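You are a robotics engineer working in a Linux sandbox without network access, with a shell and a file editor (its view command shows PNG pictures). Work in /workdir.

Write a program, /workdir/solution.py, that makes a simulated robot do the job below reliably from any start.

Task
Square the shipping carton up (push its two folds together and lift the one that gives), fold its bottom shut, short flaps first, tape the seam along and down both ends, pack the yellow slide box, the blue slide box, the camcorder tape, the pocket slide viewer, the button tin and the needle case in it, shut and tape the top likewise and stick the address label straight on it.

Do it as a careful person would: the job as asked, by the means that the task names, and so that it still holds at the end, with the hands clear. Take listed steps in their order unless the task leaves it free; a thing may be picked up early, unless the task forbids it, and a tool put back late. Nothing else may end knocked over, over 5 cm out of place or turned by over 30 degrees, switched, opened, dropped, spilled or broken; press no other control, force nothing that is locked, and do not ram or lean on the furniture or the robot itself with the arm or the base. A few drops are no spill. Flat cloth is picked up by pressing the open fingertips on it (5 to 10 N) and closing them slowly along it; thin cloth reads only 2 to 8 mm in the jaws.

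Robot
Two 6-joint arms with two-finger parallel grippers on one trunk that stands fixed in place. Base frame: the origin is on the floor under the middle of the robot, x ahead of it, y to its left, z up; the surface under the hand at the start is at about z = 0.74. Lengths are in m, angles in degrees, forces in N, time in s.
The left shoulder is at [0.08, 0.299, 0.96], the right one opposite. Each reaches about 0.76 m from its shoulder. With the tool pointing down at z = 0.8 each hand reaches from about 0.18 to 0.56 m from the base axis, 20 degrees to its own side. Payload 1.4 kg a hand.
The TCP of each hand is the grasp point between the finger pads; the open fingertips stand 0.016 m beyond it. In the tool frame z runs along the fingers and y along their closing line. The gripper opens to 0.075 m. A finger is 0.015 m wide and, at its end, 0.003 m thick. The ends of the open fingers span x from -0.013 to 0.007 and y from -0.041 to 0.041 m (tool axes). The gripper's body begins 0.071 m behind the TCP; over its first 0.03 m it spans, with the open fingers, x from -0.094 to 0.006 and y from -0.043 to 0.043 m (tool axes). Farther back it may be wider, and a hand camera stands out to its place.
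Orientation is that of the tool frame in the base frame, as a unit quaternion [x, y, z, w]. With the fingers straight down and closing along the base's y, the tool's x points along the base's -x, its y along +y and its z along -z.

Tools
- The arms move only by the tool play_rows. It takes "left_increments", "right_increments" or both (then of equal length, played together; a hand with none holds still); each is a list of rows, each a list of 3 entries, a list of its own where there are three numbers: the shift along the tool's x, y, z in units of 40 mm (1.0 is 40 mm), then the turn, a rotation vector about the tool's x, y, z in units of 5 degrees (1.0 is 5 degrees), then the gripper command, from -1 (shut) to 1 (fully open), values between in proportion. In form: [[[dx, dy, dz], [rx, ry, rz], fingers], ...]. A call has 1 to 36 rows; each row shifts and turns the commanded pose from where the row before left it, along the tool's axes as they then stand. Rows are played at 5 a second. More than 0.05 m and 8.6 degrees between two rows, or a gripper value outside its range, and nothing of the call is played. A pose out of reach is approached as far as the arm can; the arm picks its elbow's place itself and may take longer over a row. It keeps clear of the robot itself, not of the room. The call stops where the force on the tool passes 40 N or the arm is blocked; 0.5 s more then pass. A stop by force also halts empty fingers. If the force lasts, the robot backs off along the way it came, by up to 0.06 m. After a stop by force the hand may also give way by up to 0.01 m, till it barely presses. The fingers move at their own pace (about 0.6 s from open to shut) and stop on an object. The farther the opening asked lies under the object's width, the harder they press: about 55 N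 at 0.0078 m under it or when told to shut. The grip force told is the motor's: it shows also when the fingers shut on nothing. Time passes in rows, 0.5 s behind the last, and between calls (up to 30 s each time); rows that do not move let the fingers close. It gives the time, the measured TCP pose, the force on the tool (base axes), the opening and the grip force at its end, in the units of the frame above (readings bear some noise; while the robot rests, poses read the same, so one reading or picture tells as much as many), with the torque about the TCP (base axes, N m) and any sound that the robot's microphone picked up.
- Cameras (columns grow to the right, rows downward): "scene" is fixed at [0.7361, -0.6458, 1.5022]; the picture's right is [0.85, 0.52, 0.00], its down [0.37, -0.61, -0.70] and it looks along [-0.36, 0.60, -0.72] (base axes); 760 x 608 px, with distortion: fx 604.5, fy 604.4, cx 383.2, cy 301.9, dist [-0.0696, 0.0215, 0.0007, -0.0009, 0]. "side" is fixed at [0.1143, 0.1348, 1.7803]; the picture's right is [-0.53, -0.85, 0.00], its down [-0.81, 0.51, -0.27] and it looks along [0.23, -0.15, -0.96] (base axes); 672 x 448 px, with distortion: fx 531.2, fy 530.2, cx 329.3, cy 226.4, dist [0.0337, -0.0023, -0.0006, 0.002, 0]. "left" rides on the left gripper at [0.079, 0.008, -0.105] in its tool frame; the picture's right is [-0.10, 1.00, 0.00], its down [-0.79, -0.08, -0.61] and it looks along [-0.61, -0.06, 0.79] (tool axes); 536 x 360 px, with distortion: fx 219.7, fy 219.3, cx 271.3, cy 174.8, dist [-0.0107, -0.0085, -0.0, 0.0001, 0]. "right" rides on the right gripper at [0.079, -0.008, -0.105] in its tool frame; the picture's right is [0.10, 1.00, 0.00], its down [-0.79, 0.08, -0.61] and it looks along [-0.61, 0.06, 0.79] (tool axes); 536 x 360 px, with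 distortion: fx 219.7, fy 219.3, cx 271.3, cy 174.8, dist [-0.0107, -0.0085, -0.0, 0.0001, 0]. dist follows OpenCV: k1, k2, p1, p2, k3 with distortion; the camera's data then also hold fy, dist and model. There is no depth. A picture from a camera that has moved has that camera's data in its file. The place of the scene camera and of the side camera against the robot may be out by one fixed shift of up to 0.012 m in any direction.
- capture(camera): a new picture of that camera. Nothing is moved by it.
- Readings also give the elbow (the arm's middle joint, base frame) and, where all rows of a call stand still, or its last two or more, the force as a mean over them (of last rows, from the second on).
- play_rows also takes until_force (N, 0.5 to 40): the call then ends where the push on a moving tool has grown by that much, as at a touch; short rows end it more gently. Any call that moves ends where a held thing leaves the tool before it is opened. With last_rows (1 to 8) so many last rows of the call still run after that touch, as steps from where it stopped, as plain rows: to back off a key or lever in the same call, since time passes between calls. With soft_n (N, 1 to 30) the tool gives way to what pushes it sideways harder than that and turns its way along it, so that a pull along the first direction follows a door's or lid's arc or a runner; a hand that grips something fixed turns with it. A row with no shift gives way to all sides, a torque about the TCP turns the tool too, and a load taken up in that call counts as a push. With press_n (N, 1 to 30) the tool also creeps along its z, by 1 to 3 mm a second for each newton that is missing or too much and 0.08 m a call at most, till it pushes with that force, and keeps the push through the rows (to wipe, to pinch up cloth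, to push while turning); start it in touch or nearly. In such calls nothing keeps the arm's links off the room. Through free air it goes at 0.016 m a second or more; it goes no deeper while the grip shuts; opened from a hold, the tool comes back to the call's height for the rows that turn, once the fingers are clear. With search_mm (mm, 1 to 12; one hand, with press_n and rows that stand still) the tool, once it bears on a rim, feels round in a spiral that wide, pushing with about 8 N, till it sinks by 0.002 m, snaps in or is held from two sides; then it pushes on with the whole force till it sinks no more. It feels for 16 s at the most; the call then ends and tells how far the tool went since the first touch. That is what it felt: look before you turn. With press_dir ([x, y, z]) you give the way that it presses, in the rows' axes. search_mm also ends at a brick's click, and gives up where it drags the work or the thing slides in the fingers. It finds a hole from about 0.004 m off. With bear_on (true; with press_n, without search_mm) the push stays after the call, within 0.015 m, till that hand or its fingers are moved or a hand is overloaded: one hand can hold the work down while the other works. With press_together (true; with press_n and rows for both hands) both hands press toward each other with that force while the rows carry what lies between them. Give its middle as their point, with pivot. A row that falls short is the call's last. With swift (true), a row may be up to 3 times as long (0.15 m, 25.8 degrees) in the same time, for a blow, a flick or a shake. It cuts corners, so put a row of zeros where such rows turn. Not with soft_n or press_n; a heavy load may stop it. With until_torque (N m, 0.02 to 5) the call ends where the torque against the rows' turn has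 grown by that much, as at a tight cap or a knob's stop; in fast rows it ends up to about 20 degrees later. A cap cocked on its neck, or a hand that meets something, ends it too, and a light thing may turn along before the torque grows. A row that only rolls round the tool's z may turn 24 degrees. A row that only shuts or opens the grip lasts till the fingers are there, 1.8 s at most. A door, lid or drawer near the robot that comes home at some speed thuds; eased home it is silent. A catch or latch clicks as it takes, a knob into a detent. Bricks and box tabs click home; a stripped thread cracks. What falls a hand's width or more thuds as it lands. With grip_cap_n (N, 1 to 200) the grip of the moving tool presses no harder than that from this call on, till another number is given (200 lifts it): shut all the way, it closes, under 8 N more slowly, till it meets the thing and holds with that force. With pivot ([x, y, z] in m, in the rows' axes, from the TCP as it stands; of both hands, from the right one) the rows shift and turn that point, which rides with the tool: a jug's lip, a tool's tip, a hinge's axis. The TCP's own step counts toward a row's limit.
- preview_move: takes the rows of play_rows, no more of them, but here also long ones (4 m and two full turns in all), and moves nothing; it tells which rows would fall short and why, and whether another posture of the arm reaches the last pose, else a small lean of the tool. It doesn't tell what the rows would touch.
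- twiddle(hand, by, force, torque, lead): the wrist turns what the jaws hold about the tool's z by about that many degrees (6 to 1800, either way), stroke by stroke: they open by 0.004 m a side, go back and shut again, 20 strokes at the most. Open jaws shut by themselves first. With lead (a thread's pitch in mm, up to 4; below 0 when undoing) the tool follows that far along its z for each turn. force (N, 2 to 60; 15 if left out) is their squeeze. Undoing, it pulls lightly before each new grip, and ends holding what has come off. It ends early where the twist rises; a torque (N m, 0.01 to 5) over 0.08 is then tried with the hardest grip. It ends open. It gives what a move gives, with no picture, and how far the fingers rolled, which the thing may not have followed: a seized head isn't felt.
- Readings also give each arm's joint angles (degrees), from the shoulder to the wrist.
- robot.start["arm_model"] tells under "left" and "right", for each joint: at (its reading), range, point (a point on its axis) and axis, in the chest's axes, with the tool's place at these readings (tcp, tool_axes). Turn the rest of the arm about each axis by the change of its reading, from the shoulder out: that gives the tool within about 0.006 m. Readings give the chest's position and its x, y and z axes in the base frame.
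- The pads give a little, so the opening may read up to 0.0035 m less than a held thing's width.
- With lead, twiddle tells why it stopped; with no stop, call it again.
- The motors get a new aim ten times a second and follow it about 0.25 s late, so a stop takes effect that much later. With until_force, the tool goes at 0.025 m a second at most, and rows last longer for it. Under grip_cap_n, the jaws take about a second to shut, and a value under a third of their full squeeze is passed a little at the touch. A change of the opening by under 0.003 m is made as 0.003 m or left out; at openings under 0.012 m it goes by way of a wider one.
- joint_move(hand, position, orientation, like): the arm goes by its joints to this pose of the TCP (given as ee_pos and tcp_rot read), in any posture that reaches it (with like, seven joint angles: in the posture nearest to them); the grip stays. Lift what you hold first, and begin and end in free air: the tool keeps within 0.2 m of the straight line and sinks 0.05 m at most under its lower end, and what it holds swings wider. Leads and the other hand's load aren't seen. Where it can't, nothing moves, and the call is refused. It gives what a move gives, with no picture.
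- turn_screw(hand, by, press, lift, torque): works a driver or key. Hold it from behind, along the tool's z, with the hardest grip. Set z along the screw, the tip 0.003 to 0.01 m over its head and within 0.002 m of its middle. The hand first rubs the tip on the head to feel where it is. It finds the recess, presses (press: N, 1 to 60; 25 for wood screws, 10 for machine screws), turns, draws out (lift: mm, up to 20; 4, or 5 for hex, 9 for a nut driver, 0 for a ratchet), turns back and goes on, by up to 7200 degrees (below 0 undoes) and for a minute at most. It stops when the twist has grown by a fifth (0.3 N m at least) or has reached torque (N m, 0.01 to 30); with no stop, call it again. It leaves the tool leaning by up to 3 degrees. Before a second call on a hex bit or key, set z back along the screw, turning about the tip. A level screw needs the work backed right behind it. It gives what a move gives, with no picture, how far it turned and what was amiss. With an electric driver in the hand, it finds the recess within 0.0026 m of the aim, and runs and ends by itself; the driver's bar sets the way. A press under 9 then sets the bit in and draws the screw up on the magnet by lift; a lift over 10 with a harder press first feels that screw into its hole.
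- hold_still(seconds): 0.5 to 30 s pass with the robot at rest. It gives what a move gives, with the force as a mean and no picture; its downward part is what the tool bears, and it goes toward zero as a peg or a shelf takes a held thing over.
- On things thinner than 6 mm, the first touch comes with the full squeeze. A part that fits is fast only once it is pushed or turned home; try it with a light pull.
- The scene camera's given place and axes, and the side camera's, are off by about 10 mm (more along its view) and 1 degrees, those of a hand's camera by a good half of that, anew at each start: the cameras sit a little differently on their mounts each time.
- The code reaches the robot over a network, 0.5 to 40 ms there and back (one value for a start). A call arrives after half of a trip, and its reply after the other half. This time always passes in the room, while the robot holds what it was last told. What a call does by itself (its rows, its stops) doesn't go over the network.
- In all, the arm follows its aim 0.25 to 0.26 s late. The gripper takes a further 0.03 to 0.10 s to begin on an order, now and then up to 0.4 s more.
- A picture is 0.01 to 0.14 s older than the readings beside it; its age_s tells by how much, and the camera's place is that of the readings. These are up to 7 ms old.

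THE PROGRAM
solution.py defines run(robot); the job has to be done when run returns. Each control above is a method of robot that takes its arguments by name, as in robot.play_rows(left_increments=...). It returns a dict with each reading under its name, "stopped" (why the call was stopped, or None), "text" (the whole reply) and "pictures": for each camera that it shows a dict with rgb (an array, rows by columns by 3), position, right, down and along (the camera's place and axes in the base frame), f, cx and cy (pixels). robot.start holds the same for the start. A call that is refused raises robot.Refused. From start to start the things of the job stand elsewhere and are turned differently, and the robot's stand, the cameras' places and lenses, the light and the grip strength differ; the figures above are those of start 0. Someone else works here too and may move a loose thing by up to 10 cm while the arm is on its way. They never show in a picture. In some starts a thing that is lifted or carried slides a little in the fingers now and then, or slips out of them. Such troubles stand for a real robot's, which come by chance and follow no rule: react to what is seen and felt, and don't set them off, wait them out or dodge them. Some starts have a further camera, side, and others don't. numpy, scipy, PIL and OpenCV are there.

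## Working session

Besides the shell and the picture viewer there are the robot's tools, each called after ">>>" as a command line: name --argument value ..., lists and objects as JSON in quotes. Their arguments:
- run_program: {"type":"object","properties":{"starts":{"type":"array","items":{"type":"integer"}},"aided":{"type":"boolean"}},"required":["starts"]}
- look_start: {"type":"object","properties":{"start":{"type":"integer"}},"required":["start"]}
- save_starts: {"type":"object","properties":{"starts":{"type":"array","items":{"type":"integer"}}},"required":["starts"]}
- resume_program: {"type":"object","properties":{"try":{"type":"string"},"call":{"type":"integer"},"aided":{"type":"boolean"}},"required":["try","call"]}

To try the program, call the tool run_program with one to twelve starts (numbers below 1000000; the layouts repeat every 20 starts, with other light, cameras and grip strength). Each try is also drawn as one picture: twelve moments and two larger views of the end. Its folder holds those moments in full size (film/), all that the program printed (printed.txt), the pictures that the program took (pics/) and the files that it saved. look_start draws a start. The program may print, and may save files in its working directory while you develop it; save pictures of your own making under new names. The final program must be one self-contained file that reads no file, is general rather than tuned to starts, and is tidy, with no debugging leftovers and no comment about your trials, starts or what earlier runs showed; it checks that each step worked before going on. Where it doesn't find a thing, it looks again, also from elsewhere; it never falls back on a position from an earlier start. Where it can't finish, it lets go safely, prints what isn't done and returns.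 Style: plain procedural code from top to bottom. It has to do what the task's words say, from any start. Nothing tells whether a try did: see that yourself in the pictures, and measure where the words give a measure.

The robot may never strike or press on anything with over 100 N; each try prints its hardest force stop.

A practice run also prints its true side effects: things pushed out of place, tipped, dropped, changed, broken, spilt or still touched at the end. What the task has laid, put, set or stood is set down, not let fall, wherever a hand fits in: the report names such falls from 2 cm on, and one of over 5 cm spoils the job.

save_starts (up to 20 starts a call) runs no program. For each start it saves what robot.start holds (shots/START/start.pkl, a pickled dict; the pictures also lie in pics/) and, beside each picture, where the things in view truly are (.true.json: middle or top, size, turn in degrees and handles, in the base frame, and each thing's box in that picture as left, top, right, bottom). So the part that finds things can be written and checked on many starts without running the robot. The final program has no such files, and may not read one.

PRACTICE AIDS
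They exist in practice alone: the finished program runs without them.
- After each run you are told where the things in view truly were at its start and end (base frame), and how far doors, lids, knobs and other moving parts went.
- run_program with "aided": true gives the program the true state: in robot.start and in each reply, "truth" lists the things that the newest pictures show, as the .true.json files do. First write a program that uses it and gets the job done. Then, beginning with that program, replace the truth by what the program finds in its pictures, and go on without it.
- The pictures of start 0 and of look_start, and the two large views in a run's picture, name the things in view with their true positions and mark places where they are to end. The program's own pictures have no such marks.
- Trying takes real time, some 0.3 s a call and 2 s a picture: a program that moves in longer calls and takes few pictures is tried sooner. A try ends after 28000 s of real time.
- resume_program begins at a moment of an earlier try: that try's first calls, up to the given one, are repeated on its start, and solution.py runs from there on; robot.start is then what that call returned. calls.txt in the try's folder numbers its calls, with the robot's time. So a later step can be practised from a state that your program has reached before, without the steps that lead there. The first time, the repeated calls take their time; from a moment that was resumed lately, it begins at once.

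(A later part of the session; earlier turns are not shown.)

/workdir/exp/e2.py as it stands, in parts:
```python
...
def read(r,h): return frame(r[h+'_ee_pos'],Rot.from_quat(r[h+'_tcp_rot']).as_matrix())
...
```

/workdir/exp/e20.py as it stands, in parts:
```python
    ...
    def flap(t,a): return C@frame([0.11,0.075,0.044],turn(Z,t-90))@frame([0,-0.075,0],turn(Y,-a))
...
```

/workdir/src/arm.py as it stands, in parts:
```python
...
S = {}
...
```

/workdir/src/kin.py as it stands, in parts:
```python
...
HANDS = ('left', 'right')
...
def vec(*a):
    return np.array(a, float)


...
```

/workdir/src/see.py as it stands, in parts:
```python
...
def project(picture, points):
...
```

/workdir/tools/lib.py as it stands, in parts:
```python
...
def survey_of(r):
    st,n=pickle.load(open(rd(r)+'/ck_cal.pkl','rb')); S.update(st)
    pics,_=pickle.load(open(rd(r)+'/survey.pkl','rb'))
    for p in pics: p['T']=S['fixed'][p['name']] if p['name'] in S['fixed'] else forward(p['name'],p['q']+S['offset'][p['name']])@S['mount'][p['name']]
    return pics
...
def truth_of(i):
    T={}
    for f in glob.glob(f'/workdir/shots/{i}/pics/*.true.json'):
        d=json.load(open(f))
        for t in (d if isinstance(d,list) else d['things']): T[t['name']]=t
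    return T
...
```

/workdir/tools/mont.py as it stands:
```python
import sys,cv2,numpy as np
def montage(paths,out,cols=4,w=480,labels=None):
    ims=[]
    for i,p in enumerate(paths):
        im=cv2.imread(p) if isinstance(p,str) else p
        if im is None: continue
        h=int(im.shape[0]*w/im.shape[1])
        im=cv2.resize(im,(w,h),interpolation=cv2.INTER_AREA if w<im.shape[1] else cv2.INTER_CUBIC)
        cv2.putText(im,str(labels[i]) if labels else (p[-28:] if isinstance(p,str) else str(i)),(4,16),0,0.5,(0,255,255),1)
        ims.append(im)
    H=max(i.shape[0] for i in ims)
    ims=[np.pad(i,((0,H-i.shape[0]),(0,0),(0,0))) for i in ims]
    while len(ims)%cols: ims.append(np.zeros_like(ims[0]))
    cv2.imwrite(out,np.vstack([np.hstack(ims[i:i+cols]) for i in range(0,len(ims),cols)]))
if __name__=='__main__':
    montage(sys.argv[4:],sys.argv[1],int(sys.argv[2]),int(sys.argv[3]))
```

```bash
cd /workdir
cat > /tmp/z.py <<'E'
exec(open('/workdir/tools/lib.py').read())
pics=survey_of('005'); c=vec(0.421,-0.457,0.80); ims=[];labs=[]
for i,p in enumerate(pics):
    u=project(p,c); h,w0=p['rgb'].shape[:2]; d=(c-p['T'][:3,3])@p['T'][:3,2]
    if d>0 and 30<u[0]<w0-30 and 20<u[1]<h-20:
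        im=p['rgb'][...,::-1].copy(); w=400; k=w/(2*0.12*p['f']/d)*(-1 if p['name'] in HANDS else 1)
        ims.append((255*(cv2.warpAffine(im,np.array([[k,0,w/2-k*u[0]],[0,k,w*3/8-k*u[1]]]),(w,w*3//4),flags=cv2.INTER_LANCZOS4)/255.)**0.6).astype(np.uint8)); labs.append(f"{i} {p['name']} {p['T'][:3,3].round(2)}")
print(len(ims)); montage(ims[:8],'/workdir/v/m.png',4,400,labs[:8]); print(S['truth0']['address label']); print(S['truth0']['shipping carton inside'])
for i in range(20):
    T=truth_of(i); print(i,T['shipping carton']['centre'],T.get('address label',{}).get('centre'),T.get('address label',{}).get('yaw'))
E
python3 /tmp/z.py
```

```text
13
{'name': 'address label', 'centre': [0.421, -0.457, 0.824], 'size': [0.076, 0.114, 0.0], 'yaw': -90.0, 'tilt': 0, 'foot_top_z': [0.823, 0.825]}
{'name': 'shipping carton inside', 'top': [0.271, 0.042, 0.827], 'size': [0.208, 0.138], 'yaw': -90.0}
0 [0.31, 0.005, 0.751] [0.415, -0.495, 0.824] -90.0
1 [0.305, 0.116, 0.751] [0.411, -0.384, 0.824] -90.0
2 [0.31, 0.105, 0.751] [0.415, -0.395, 0.824] -90.0
3 [0.309, 0.099, 0.751] [0.423, -0.399, 0.824] -89.0
4 [0.31, 0.155, 0.751] [0.415, -0.345, 0.824] -90.0
5 [0.319, 0.183, 0.751] [0.418, -0.319, 0.824] -91.0
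6 [0.308, 0.104, 0.751] [0.414, -0.396, 0.824] -90.0
7 [0.311, 0.124, 0.751] [0.421, -0.375, 0.824] -89.0
8 [0.314, -0.102, 0.751] [0.409, -0.604, 0.824] -91.0
9 [0.31, 0.06, 0.751] [0.408, -0.441, 0.824] -91.0
10 [0.308, 0.083, 0.751] [0.422, -0.415, 0.824] -89.0
11 [0.313, 0.074, 0.751] [0.416, -0.426, 0.824] -90.0
12 [0.309, 0.173, 0.751] [0.408, -0.328, 0.824] -91.0
13 [0.306, 0.021, 0.751] [0.416, -0.478, 0.824] -89.0
14 [0.313, 0.042, 0.751] [0.421, -0.457, 0.824] -90.0
15 [0.31, 0.005, 0.751] [0.415, -0.495, 0.824] -90.0
16 [0.315, 0.114, 0.751] [0.416, -0.387, 0.824] -90.0
17 [0.306, 0.115, 0.751] [0.417, -0.383, 0.824] -89.0
18 [0.315, 0.006, 0.751] [0.422, -0.493, 0.824] -90.0
19 [0.31, 0.005, 0.751] [0.415, -0.495, 0.824] -90.0
```

View /workdir/v/m.png

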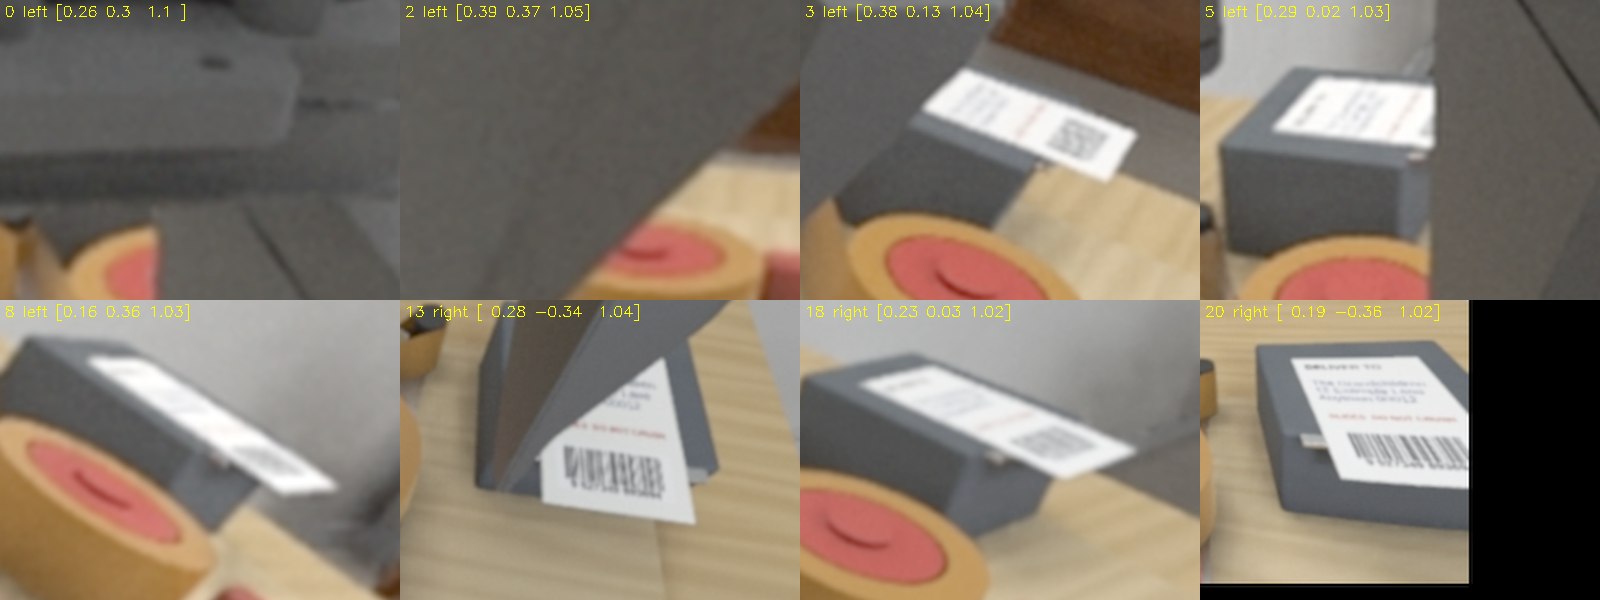

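```bash
cd /workdir && ls && wc -l src/* tools/* && ls exp
```

```text
exp
pics
runs
shots
solution.py
src
start0
tools
v
  317 src/arm.py
   88 src/dbg.py
  102 src/kin.py
  189 src/see.py
   22 tools/body.py
   16 tools/fit1.py
   46 tools/fit2.py
    4 tools/fit3.py
   50 tools/fit4.py
   53 tools/fit5.py
   21 tools/guard.py
   30 tools/guard2.py
   15 tools/lay.py
   43 tools/lib.py
   11 tools/mk.py
   16 tools/mont.py
  154 tools/sfm.py
   13 tools/sv.py
   20 tools/trk.py
 1210 total
e10.py
e11.py
e12.py
e13.py
e14.py
e15.py
e16.py
e17.py
e18.py
e19.py
e2.py
e20.py
e21.py
e22.py
e23.py
e24.py
e25.py
e26.py
e27.py
e28.py
e29.py
e3.py
e30.py
e31.py
e32.py
e4.py
e5.py
e6.py
e7.py
e8.py
e9.py
```

```bash
cd /workdir && cat src/kin.py src/arm.py
```

```text
import numpy as np
import cv2
from scipy.spatial.transform import Rotation as Rot
from scipy.optimize import least_squares

HANDS = ('left', 'right')
SIDE = {'left': 1.0, 'right': -1.0}
X, Y, Z = np.eye(3)
DOWN = np.diag([-1.0, 1.0, -1.0])
LIMITS = np.array([[-148, 148], [-88, 118], [-70, 85], [-88, 88], [-88, 88], [-118, 118]], float)
LINKS = np.array([[0.02, 0, 0], [0, 0, 0.264], [0.245, 0, 0.06], [0.074, 0, 0], [0.1663, 0, 0], [0, 0, -0.044]])
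AXES = (Z, Y, Y, Y, Z, X)
TOOL_AT_ZERO = np.array([[0, 0, 1.0], [0, 1, 0], [-1, 0, 0]])


def vec(*a):
    return np.array(a, float)


def unit(v):
    return np.asarray(v, float) / np.linalg.norm(v)


def turn(axis, degrees):
    """Rotation by the axis' length times the degrees, of which there may be many."""
    if np.ndim(degrees) == 0:
        return cv2.Rodrigues(np.asarray(axis, float) * np.radians(degrees))[0]
    return Rot.from_rotvec(np.outer(degrees, axis), degrees=True).as_matrix().reshape(*np.shape(degrees), 3, 3)


def rotvec(R):
    return np.degrees(Rot.from_matrix(R).as_rotvec())


def frame(p, R=np.eye(3)):
    T = np.zeros(np.broadcast_shapes(np.shape(p)[:-1], R.shape[:-2]) + (4, 4))
    T[..., :3, :3], T[..., :3, 3], T[..., 3, 3] = R, p, 1
    return T


def inverse(T):
    return frame(-T[:3, :3].T @ T[:3, 3], T[:3, :3].T)


def apply(T, points):
    return np.asarray(points, float) @ T[:3, :3].T + T[:3, 3]


def joints_of(reply, hand):
    q, s = reply[hand + '_joint angles'], -SIDE[hand]
    return vec(s * q[0], q[1], q[3] - 90, q[4], -s * (q[5] - 90), s * q[6])


def chain(hand, q):
    """Tool frame, joint points and joint axes for the joint angles q."""
    R = turn(Z, 0 * q[..., 0])
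    p = R @ vec(0.06, 0.3 * SIDE[hand], 0.96)
    points, axes = [], []
    for k, (axis, link) in enumerate(zip(AXES, LINKS)):
        points.append(p)
        axes.append(R @ axis)
        R = R @ turn(axis, q[..., k])
        p = p + R @ link
    return frame(p, R @ TOOL_AT_ZERO), np.stack(points, -2), np.stack(axes, -2)


def forward(hand, q):
    return chain(hand, q)[0]


def angle_of(y, x):
    return np.degrees(np.arctan2(y, x))


def joints_for(hand, T):
    """Joint angles, elbow up, that put the tool at T."""
    T = np.asarray(T)
    w = T[..., :3, :] @ vec(-0.044, 0, -0.1663, 1) - vec(0.06, 0.3 * SIDE[hand], 0.96)
    a1 = angle_of(w[..., 1], w[..., 0])
    z = (turn(Z, -a1) @ T[..., :3, :3])[..., 2]
    pitch = (angle_of(-z[..., 2], z[..., 0]) + 90) % 360 - 90
    a5 = np.degrees(np.arcsin(np.clip(z[..., 1], -1, 1)))
    r = np.hypot(w[..., 0], w[..., 1]) - 0.02 - 0.074 * np.cos(np.radians(pitch))
    h = w[..., 2] + 0.074 * np.sin(np.radians(pitch))
    upper, fore = 0.264, np.hypot(0.245, 0.06)
    fold = (r * r + h * h - upper ** 2 - fore ** 2) / (2 * upper * fore)
    bend = np.arccos(np.clip(fold, -1, 1))
    a2 = angle_of(r, h) - angle_of(fore * np.sin(bend), upper + fore * np.cos(bend))
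    a3 = np.degrees(bend) - angle_of(0.245, 0.06)
    rest = np.swapaxes(turn(Z, a1) @ turn(Y, pitch) @ turn(Z, a5), -1, -2) @ T[..., :3, :3]
    return np.stack([a1, a2, a3, pitch - a2 - a3, a5, angle_of(rest[..., 2, 1], rest[..., 1, 1])], -1)


def margin(hand, T):
    """Degrees that the nearest joint has left at the pose T."""
    q = joints_for(hand, T)
    return np.minimum(q - LIMITS[:, 0], LIMITS[:, 1] - q).min(-1)


def aim(yaw=0.0, lean=0.0, roll=0.0):
    """Tool axes: fingers leant from straight down toward the heading yaw, then rolled."""
    return turn(Z, yaw) @ turn(Y, -lean) @ DOWN @ turn(Z, roll)


# ---------------------------------------------------------------- moving the arms

MASSES = (0.12, 1.3, 0.85, 0.46, 0.37, 0.7)
FLEX = vec(0.05, 0.068, 0.02, 0.21, 0.18, 0.2)
PLAY = vec(0, 0.2, 0.17, 0.13, 0.12, 0)
DRAG = vec(0.57, 0.065, 0.04, 0.03, 0.14, 0.11)
FRICTION = vec(0.25, 0.6, 0.7, 0.55, 0.4, 0.4)
STIFFNESS = vec(80, 80, 80, 10, 10, 10)
OPEN, SHUT = 1.0, -1.0
S = {}


class Failed(Exception):
    pass


def reading(reply, hand):
    return frame(reply[hand + '_ee_pos'], Rot.from_quat(reply[hand + '_tcp_rot']).as_matrix())


def begin(robot):
    S.update(robot=robot, reply=robot.start, fixed={}, mount={}, solids={}, carried={})
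    S['command'] = {h: reading(robot.start, h) for h in HANDS}
    S['goal'] = {h: reading(robot.start, h) for h in HANDS}
    S['grip'] = {h: OPEN for h in HANDS}
    S['push'] = {h: np.zeros(3) for h in HANDS}
    S['contact'] = {h: vec(0, 0, 0.016) for h in HANDS}
    S['load'] = {h: (np.zeros(3), np.zeros(3)) for h in HANDS}
    for key in ('offset', 'lead', 'way'):
        S[key] = {h: np.zeros(6) for h in HANDS}


def droop(hand, q):
    """How far the links give under their own weight, unseen by the motors."""
    T, P, A = chain(hand, q)
    middles = np.array([P[1], (P[1] + P[2]) / 2, (P[2] + P[3]) / 2, P[3] * 0.25 + P[4] * 0.75,
                        P[4] + 0.035 * T[:3, 2], P[4] + 0.08 * T[:3, 2]])
    arms = np.array([np.array(MASSES[j:]) @ (middles[j:] - P[j]) for j in range(6)])
    torque = (np.cross(arms, -9.81 * Z) * A).sum(1)
    return FLEX * torque + PLAY * np.tanh(torque / 0.1)


def link_angles(hand):
    """The joint angles behind the gears, but for the encoders' offsets."""
    q = (joints_of(S['reply'], hand) + joints_for(hand, reading(S['reply'], hand))) / 2
    if abs(q - joints_of(S['reply'], hand)).max() > 0.3:
        q = joints_of(S['reply'], hand)
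    behind = q - joints_for(hand, S['command'][hand])
    trail = np.clip(behind, -1.5 * FRICTION, 1.5 * FRICTION)
    return q + droop(hand, q) + DRAG * trail + FLEX * STIFFNESS * np.radians(behind - trail)


def pose(hand):
    return forward(hand, link_angles(hand) + S['offset'][hand])


def width(hand):
    return S['reply'][hand + '_width']


def opening(metres):
    return float(np.clip(metres / 0.0375 - 1, -1, 1))


def between(A, B, share):
    return frame(A[:3, 3] + share * (B[:3, 3] - A[:3, 3]), A[:3, :3] @ turn(rotvec(A[:3, :3].T @ B[:3, :3]), share))


def distance(A, B):
    return np.linalg.norm(A[:3, 3] - B[:3, 3]), np.linalg.norm(rotvec(A[:3, :3].T @ B[:3, :3]))


def play(commands, **options):
    """Send the commanded poses of one or both hands as rows."""
    count = len(next(iter(commands.values())))
    for first in range(0, count, 36):
        rows = {}
        for hand, poses in commands.items():
            rows[hand + '_increments'] = []
            for T, grip in poses[first:first + 36]:
                step = inverse(S['command'][hand]) @ T
                rows[hand + '_increments'].append(
                    [(step[:3, 3] / 0.04).tolist(), (rotvec(step[:3, :3]) / 5).tolist(), float(grip)])
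                S['command'][hand], S['grip'][hand] = T, grip
        S['reply'] = S['robot'].play_rows(**rows, **options)
        short = [hand for hand in commands if f'{hand} hand out of reach' in S['reply']['text']]
        stopped = S['reply']['stopped']
        for hand in commands if stopped else short:
            S['command'][hand] = reading(S['reply'], hand)
            if not stopped:
                anchor(hand)
            S['lead'][hand], S['way'][hand] = np.zeros(6), np.zeros(6)
            S['goal'][hand], S['push'][hand] = pose(hand), np.zeros(3)
        if stopped or short:
            return stopped or 'out of reach'
    return None


def anchor(hand):
    """Make the robot's commanded pose the one kept here."""
    T = S['command'][hand]
    S['reply'] = S['robot'].joint_move(hand=hand, position=T[:3, 3].tolist(), like=S['reply'][hand + '_joint angles'],
                                       orientation=Rot.from_matrix(T[:3, :3]).as_quat().tolist())


def give(hand, q, force, at):
    """The degrees by which the joints' aims must lead for the hand to push with the force at a point of the tool."""
    T, P, A = chain(hand, q)
    return (np.cross(apply(T, at) - P, force) * A).sum(1) * (np.degrees(1 / STIFFNESS) + FLEX)


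def move(paths, speed=0.2, spin=36.0, grip=None, push=None, wait=0, least=1, **options):
    """Take the hands together through their lists of true poses."""
    paths = {h: [p] if isinstance(p, np.ndarray) and p.ndim == 2 else list(p) for h, p in paths.items()}
    legs = max(len(p) for p in paths.values())
    paths = {h: [S['goal'][h]] + p + p[-1:] * (legs - len(p)) for h, p in paths.items()}
    commands = {h: [] for h in paths}
    last = {h: (joints_for(h, S['goal'][h]), S['command'][h]) for h in paths}
    push = {h: np.asarray((push or {}).get(h, np.zeros(3)), float) for h in paths}
    for leg in range(legs):
        far, angle = np.max([distance(p[leg], p[leg + 1]) for p in paths.values()], 0)
        count = int(max(least, np.ceil(5 * far / speed - 0.05), np.ceil(5 * angle / spin - 0.05)))
        for i in range(count):
            aims = {}
            for h, p in paths.items():
                q = joints_for(h, between(p[leg], p[leg + 1], (i + 1) / count))
                if np.any(q < LIMITS[:, 0] - 8) or np.any(q > LIMITS[:, 1] + 8) or q[2] < -76:
                    raise Failed(f'the {h} arm cannot reach a pose on its way (joints {q.round()})')
                S['way'][h] = np.clip(S['way'][h] + (q - last[h][0]) / 0.4, -1, 1)
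                force = S['push'][h] + (push[h] - S['push'][h]) * (leg + (i + 1) / count) / legs
                motor = (q - S['offset'][h] - droop(h, q) + S['lead'][h] + FRICTION * S['way'][h]
                         + give(h, q, force, S['contact'][h]) + give(h, q, *S['load'][h]))
                aims[h] = q, forward(h, np.clip(motor, LIMITS[:, 0] + 0.5, LIMITS[:, 1] - 0.5))
            far, angle = np.max([distance(last[h][1], aims[h][1]) for h in paths], 0)
            parts = int(max(1, np.ceil(far / 0.049), np.ceil(angle / 8.5)))
            for h in paths:
                fingers = S['grip'][h] if grip is None else grip.get(h, S['grip'][h])
                commands[h] += [(between(last[h][1], aims[h][1], (k + 1) / parts), fingers) for k in range(parts)]
            last = aims
    for h, p in paths.items():
        S['goal'][h], S['push'][h] = p[-1], push[h]
        commands[h] += commands[h][-1:] * wait
    stopped = play(commands, **options)
    if stopped and 'left the tool' in stopped and not S['carried']:
        return move({h: p[-1] for h, p in paths.items()}, speed, spin, grip, push, wait, least, **options)
    return stopped


def settle(hands, within=0.0015, tries=5):
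    """Take out what the soft joints fall short of the goal."""
    for _ in range(tries):
        short = {h: S['goal'][h][:3, 3] - pose(h)[:3, 3] for h in hands}
        off = [h for h in hands if np.any(abs(short[h]) > within)]
        if not off:
            return
        for h in off:
            beyond = shifted(S['goal'][h], np.clip(short[h], -0.008, 0.008))
            S['lead'][h] = S['lead'][h] + joints_for(h, beyond) - joints_for(h, S['goal'][h])
        move({h: S['goal'][h] for h in off})


def force_for(hand, lead):
    """The force at the hand's point of contact that comes of the joints' aims leading by these degrees."""
    T, P, A = chain(hand, joints_for(hand, pose(hand)))
    unit_leads = np.cross(A, apply(T, S['contact'][hand]) - P) * (np.degrees(1 / STIFFNESS) + FLEX)[:, None]
    return np.linalg.lstsq(unit_leads / FRICTION[:, None], lead / FRICTION, rcond=None)[0]


def track(paths, most=16.0, **options):
    """Take the hands pose by pose against a resistance, each time making up for what they fell short."""
    paths = {h: [p] if isinstance(p, np.ndarray) and p.ndim == 2 else list(p) for h, p in paths.items()}
    for k in range(max(len(p) for p in paths.values())):
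        stopped = move({h: p[min(k, len(p) - 1)] for h, p in paths.items()}, **options)
        if stopped:
            return stopped
        for h in paths:
            pressed = S['push'][h] / (np.linalg.norm(S['push'][h]) + 1e-9)
            beyond = apply(pose(h), S['contact'][h]) - apply(S['goal'][h], S['contact'][h])
            wanted = shifted(S['goal'][h], pressed * np.clip(pressed @ beyond, -0.012, 0.006))
            lead = S['lead'][h] + 0.9 * (joints_for(h, wanted) - joints_for(h, pose(h)))
            S['lead'][h] = lead * min(1, most / (np.linalg.norm(force_for(h, lead)) + 1e-9))
    return None


def go(hand, path, grip=None, exact=False, **options):
    stopped = move({hand: path}, grip=None if grip is None else {hand: grip}, **options)
    if exact and not stopped:
        settle([hand])
    return stopped


def fingers(hand, grip, **options):
    return play({hand: [(S['command'][hand], grip)] * 2}, **options)


def relax(hand):
    S['lead'][hand] = np.zeros(6)


def shifted(T, *by):
    return frame(T[:3, 3] + np.ravel(by), T[:3, :3])


def tip(point, R, at=(0, 0, 0.016)):
    """The pose that has the fingertips, or another spot of the tool, at the point."""
    return frame(np.asarray(point) - R @ at, R)


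def swing(goals, grip=None, **options):
    """Go through free air by the joints' shortest way."""
    paths = {}
    for h, T in goals.items():
        a, b = joints_for(h, S['goal'][h]), joints_for(h, T)
        paths[h] = a, b
    count = int(max(abs(b - a).max() for a, b in paths.values()) / 14) + 1
    return move({h: [forward(h, q) for q in np.linspace(a, b, count + 1)[1:]] for h, (a, b) in paths.items()},
                grip=grip, **options)


# ---------------------------------------------------------------- keeping clear

PARK = {h: frame([0.27, 0.30 * SIDE[h], 1.07], aim(0, 25)) for h in HANDS}
STAND = [(frame([0, 0, 0.77]), (0.165, 0.42, 0.075)), (frame([0, 0, 1.1]), (0.035, 0.035, 0.4)),
         (frame([0.5, 0, 0.649]), (0.5, 1, 0.1))]


def balls(hand, q, gap):
    """Middles and radii of balls that stand for the arm, its hand with the jaws so far apart, and its load."""
    T, P, A = chain(hand, q)
    tool = [(x, s * (gap / 2 + y), z, r) for x, y, z, r in (
        (0, 0, 0.011, 0.005), (-0.004, 0.002, -0.004, 0.008), (-0.008, 0.004, -0.022, 0.012),
        (-0.006, 0.012, -0.052, 0.015), (-0.03, 0.008, -0.045, 0.014), (-0.056, 0.012, -0.06, 0.015)) for s in (-1, 1)]
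    tool += [(x, y, -0.086, 0.019) for x in (-0.01, -0.044, -0.078) for y in (-0.03, 0, 0.03)]
    tool += [(0.079, 0.008 * SIDE[hand], -0.11, 0.021), (0.045, 0, -0.12, 0.01), (0.015, 0, -0.13, 0.01),
             (-0.044, 0, -0.125, 0.033), *S['carried'].get(hand, ())]
    tool = np.array(tool)
    elbow, wrist, middle, up = P[..., 2, :], P[..., 3, :], P[..., 4, :], A[..., 4, :]
    arm = np.stack([*np.linspace(elbow, wrist, 7), (P[..., 1, :] + elbow) / 2, middle, middle + 0.06 * up,
                    (wrist + middle) / 2 + 0.035 * up], -2)
    tips = tool[:, :3] @ np.swapaxes(T[..., :3, :3], -1, -2) + T[..., None, :3, 3]
    return np.concatenate([tips, arm], -2), np.r_[tool[:, 3], np.full(11, 0.038)]


def apart(first, second):
    (a, ra), (b, rb) = first, second
    squares = (a * a).sum(-1)[..., None] + (b * b).sum(-1)[..., None, :] - 2 * a @ np.swapaxes(b, -1, -2)
    return (np.sqrt(abs(squares)) - ra[:, None] - rb).min((-1, -2))


def room(spheres, solids, skip=0):
    """How far the balls, but for the first few, are from the boxes (frame, half sizes)."""
    least = np.ones(spheres[0].shape[:-2])
    for T, half in solids:
        out = abs((spheres[0] - T[:3, 3]) @ T[:3, :3]) - half
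        gaps = np.linalg.norm(np.maximum(out, 0), axis=-1) + np.minimum(out.max(-1), 0) - spheres[1]
        least = np.minimum(least, gaps[..., skip:].min(-1))
    return least


def travel(hand, goal, grip=None, speed=0.22, spin=40.0):
    """Go to the goal by the joints, as high and far round as it takes to keep clear."""
    mate = HANDS[hand == 'left']
    other = balls(mate, joints_for(mate, S['goal'][mate]), width(mate))
    gap = max(width(hand), 0 if grip is None else (grip + 1) * 0.0375)
    a, b = joints_for(hand, S['goal'][hand]), joints_for(hand, goal)

    def raised(q, by):
        return np.clip(q + by * vec(0, -0.7, -0.3, 0.6, 0, 0), LIMITS[:, 0] + 4, LIMITS[:, 1] - 4) if by else q

    def cost(p, q):
        far = abs((q - p) * vec(1, 1, 1, 0.6, 0.5, 0.3)).max()
        swept = balls(hand, np.linspace(p, q, int(far / 2) + 2), gap)
        free = np.minimum(apart(swept, other), room(swept, STAND + list(S['solids'].values())))
        return far * (1 + np.mean((np.maximum(0.03 - free, 0) / 0.01) ** 3)) + 2

    nodes = [a, b] + [raised(q, by) for q in (a, b, (a + b) / 2) for by in (8, 20, 36)] + [joints_for(hand, PARK[hand])]
    routes, done = {0: (0.0, [0])}, set()
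    while 1 not in done:
        i = min(routes.keys() - done, key=routes.get)
        done.add(i)
        for j in set(range(len(nodes))) - done if i != 1 else ():
            routes[j] = min(routes.get(j, (np.inf, [])), (routes[i][0] + cost(nodes[i], nodes[j]), routes[i][1] + [j]))
    route = [nodes[i] for i in routes[1][1]]
    relax(hand)
    return go(hand, [forward(hand, k) for p, q in zip(route, route[1:])
                     for k in np.linspace(p, q, int(abs(q - p).max() / 14) + 2)[1:]], grip, speed=speed, spin=spin)


def aims(yaws, leans, rolls):
    return aim(*(g.ravel() for g in np.meshgrid(yaws, leans, rolls)))


def ranked(hand, paths, solids, liking=0.0, gap=0.0, skip=6, keep=60):
    """The best of many paths (path, step, 4, 4) by reach and room: their numbers, scores and joint angles."""
    reach = margin(hand, paths).min(1)
    likely = np.argsort(-np.minimum(reach, 12) / 4 - liking)[:1500]
    q = joints_for(hand, paths[likely])
    free = np.minimum(room(balls(hand, q, gap), solids, skip), room(balls(hand, q, gap), STAND, 6)).min(1)
    score = (liking + np.zeros(len(paths)))[likely] - shortage(reach[likely] / 14) - shortage(free / 0.014)
    best = np.argsort(-score)[:keep]
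    return likely[best], score[best], q[best]


def shortage(share):
    return 3 * np.maximum(1 - share, 0) ** 2


def paired(paths, solids, liking, gap, skip=6):
    """For each hand the number of the path that goes best with the other's."""
    (i, first, a), (j, second, b) = (ranked(h, paths[h], solids, liking[h], gap[h], skip) for h in HANDS)
    others = balls('right', b, gap['right'])
    free = np.array([apart(balls('left', q, gap['left']), others).min(1) for q in a])
    score = first[:, None] + second - shortage(free / 0.02)
    m, n = np.unravel_index(score.argmax(), score.shape)
    return {'left': i[m], 'right': j[n]}, score[m, n]
```

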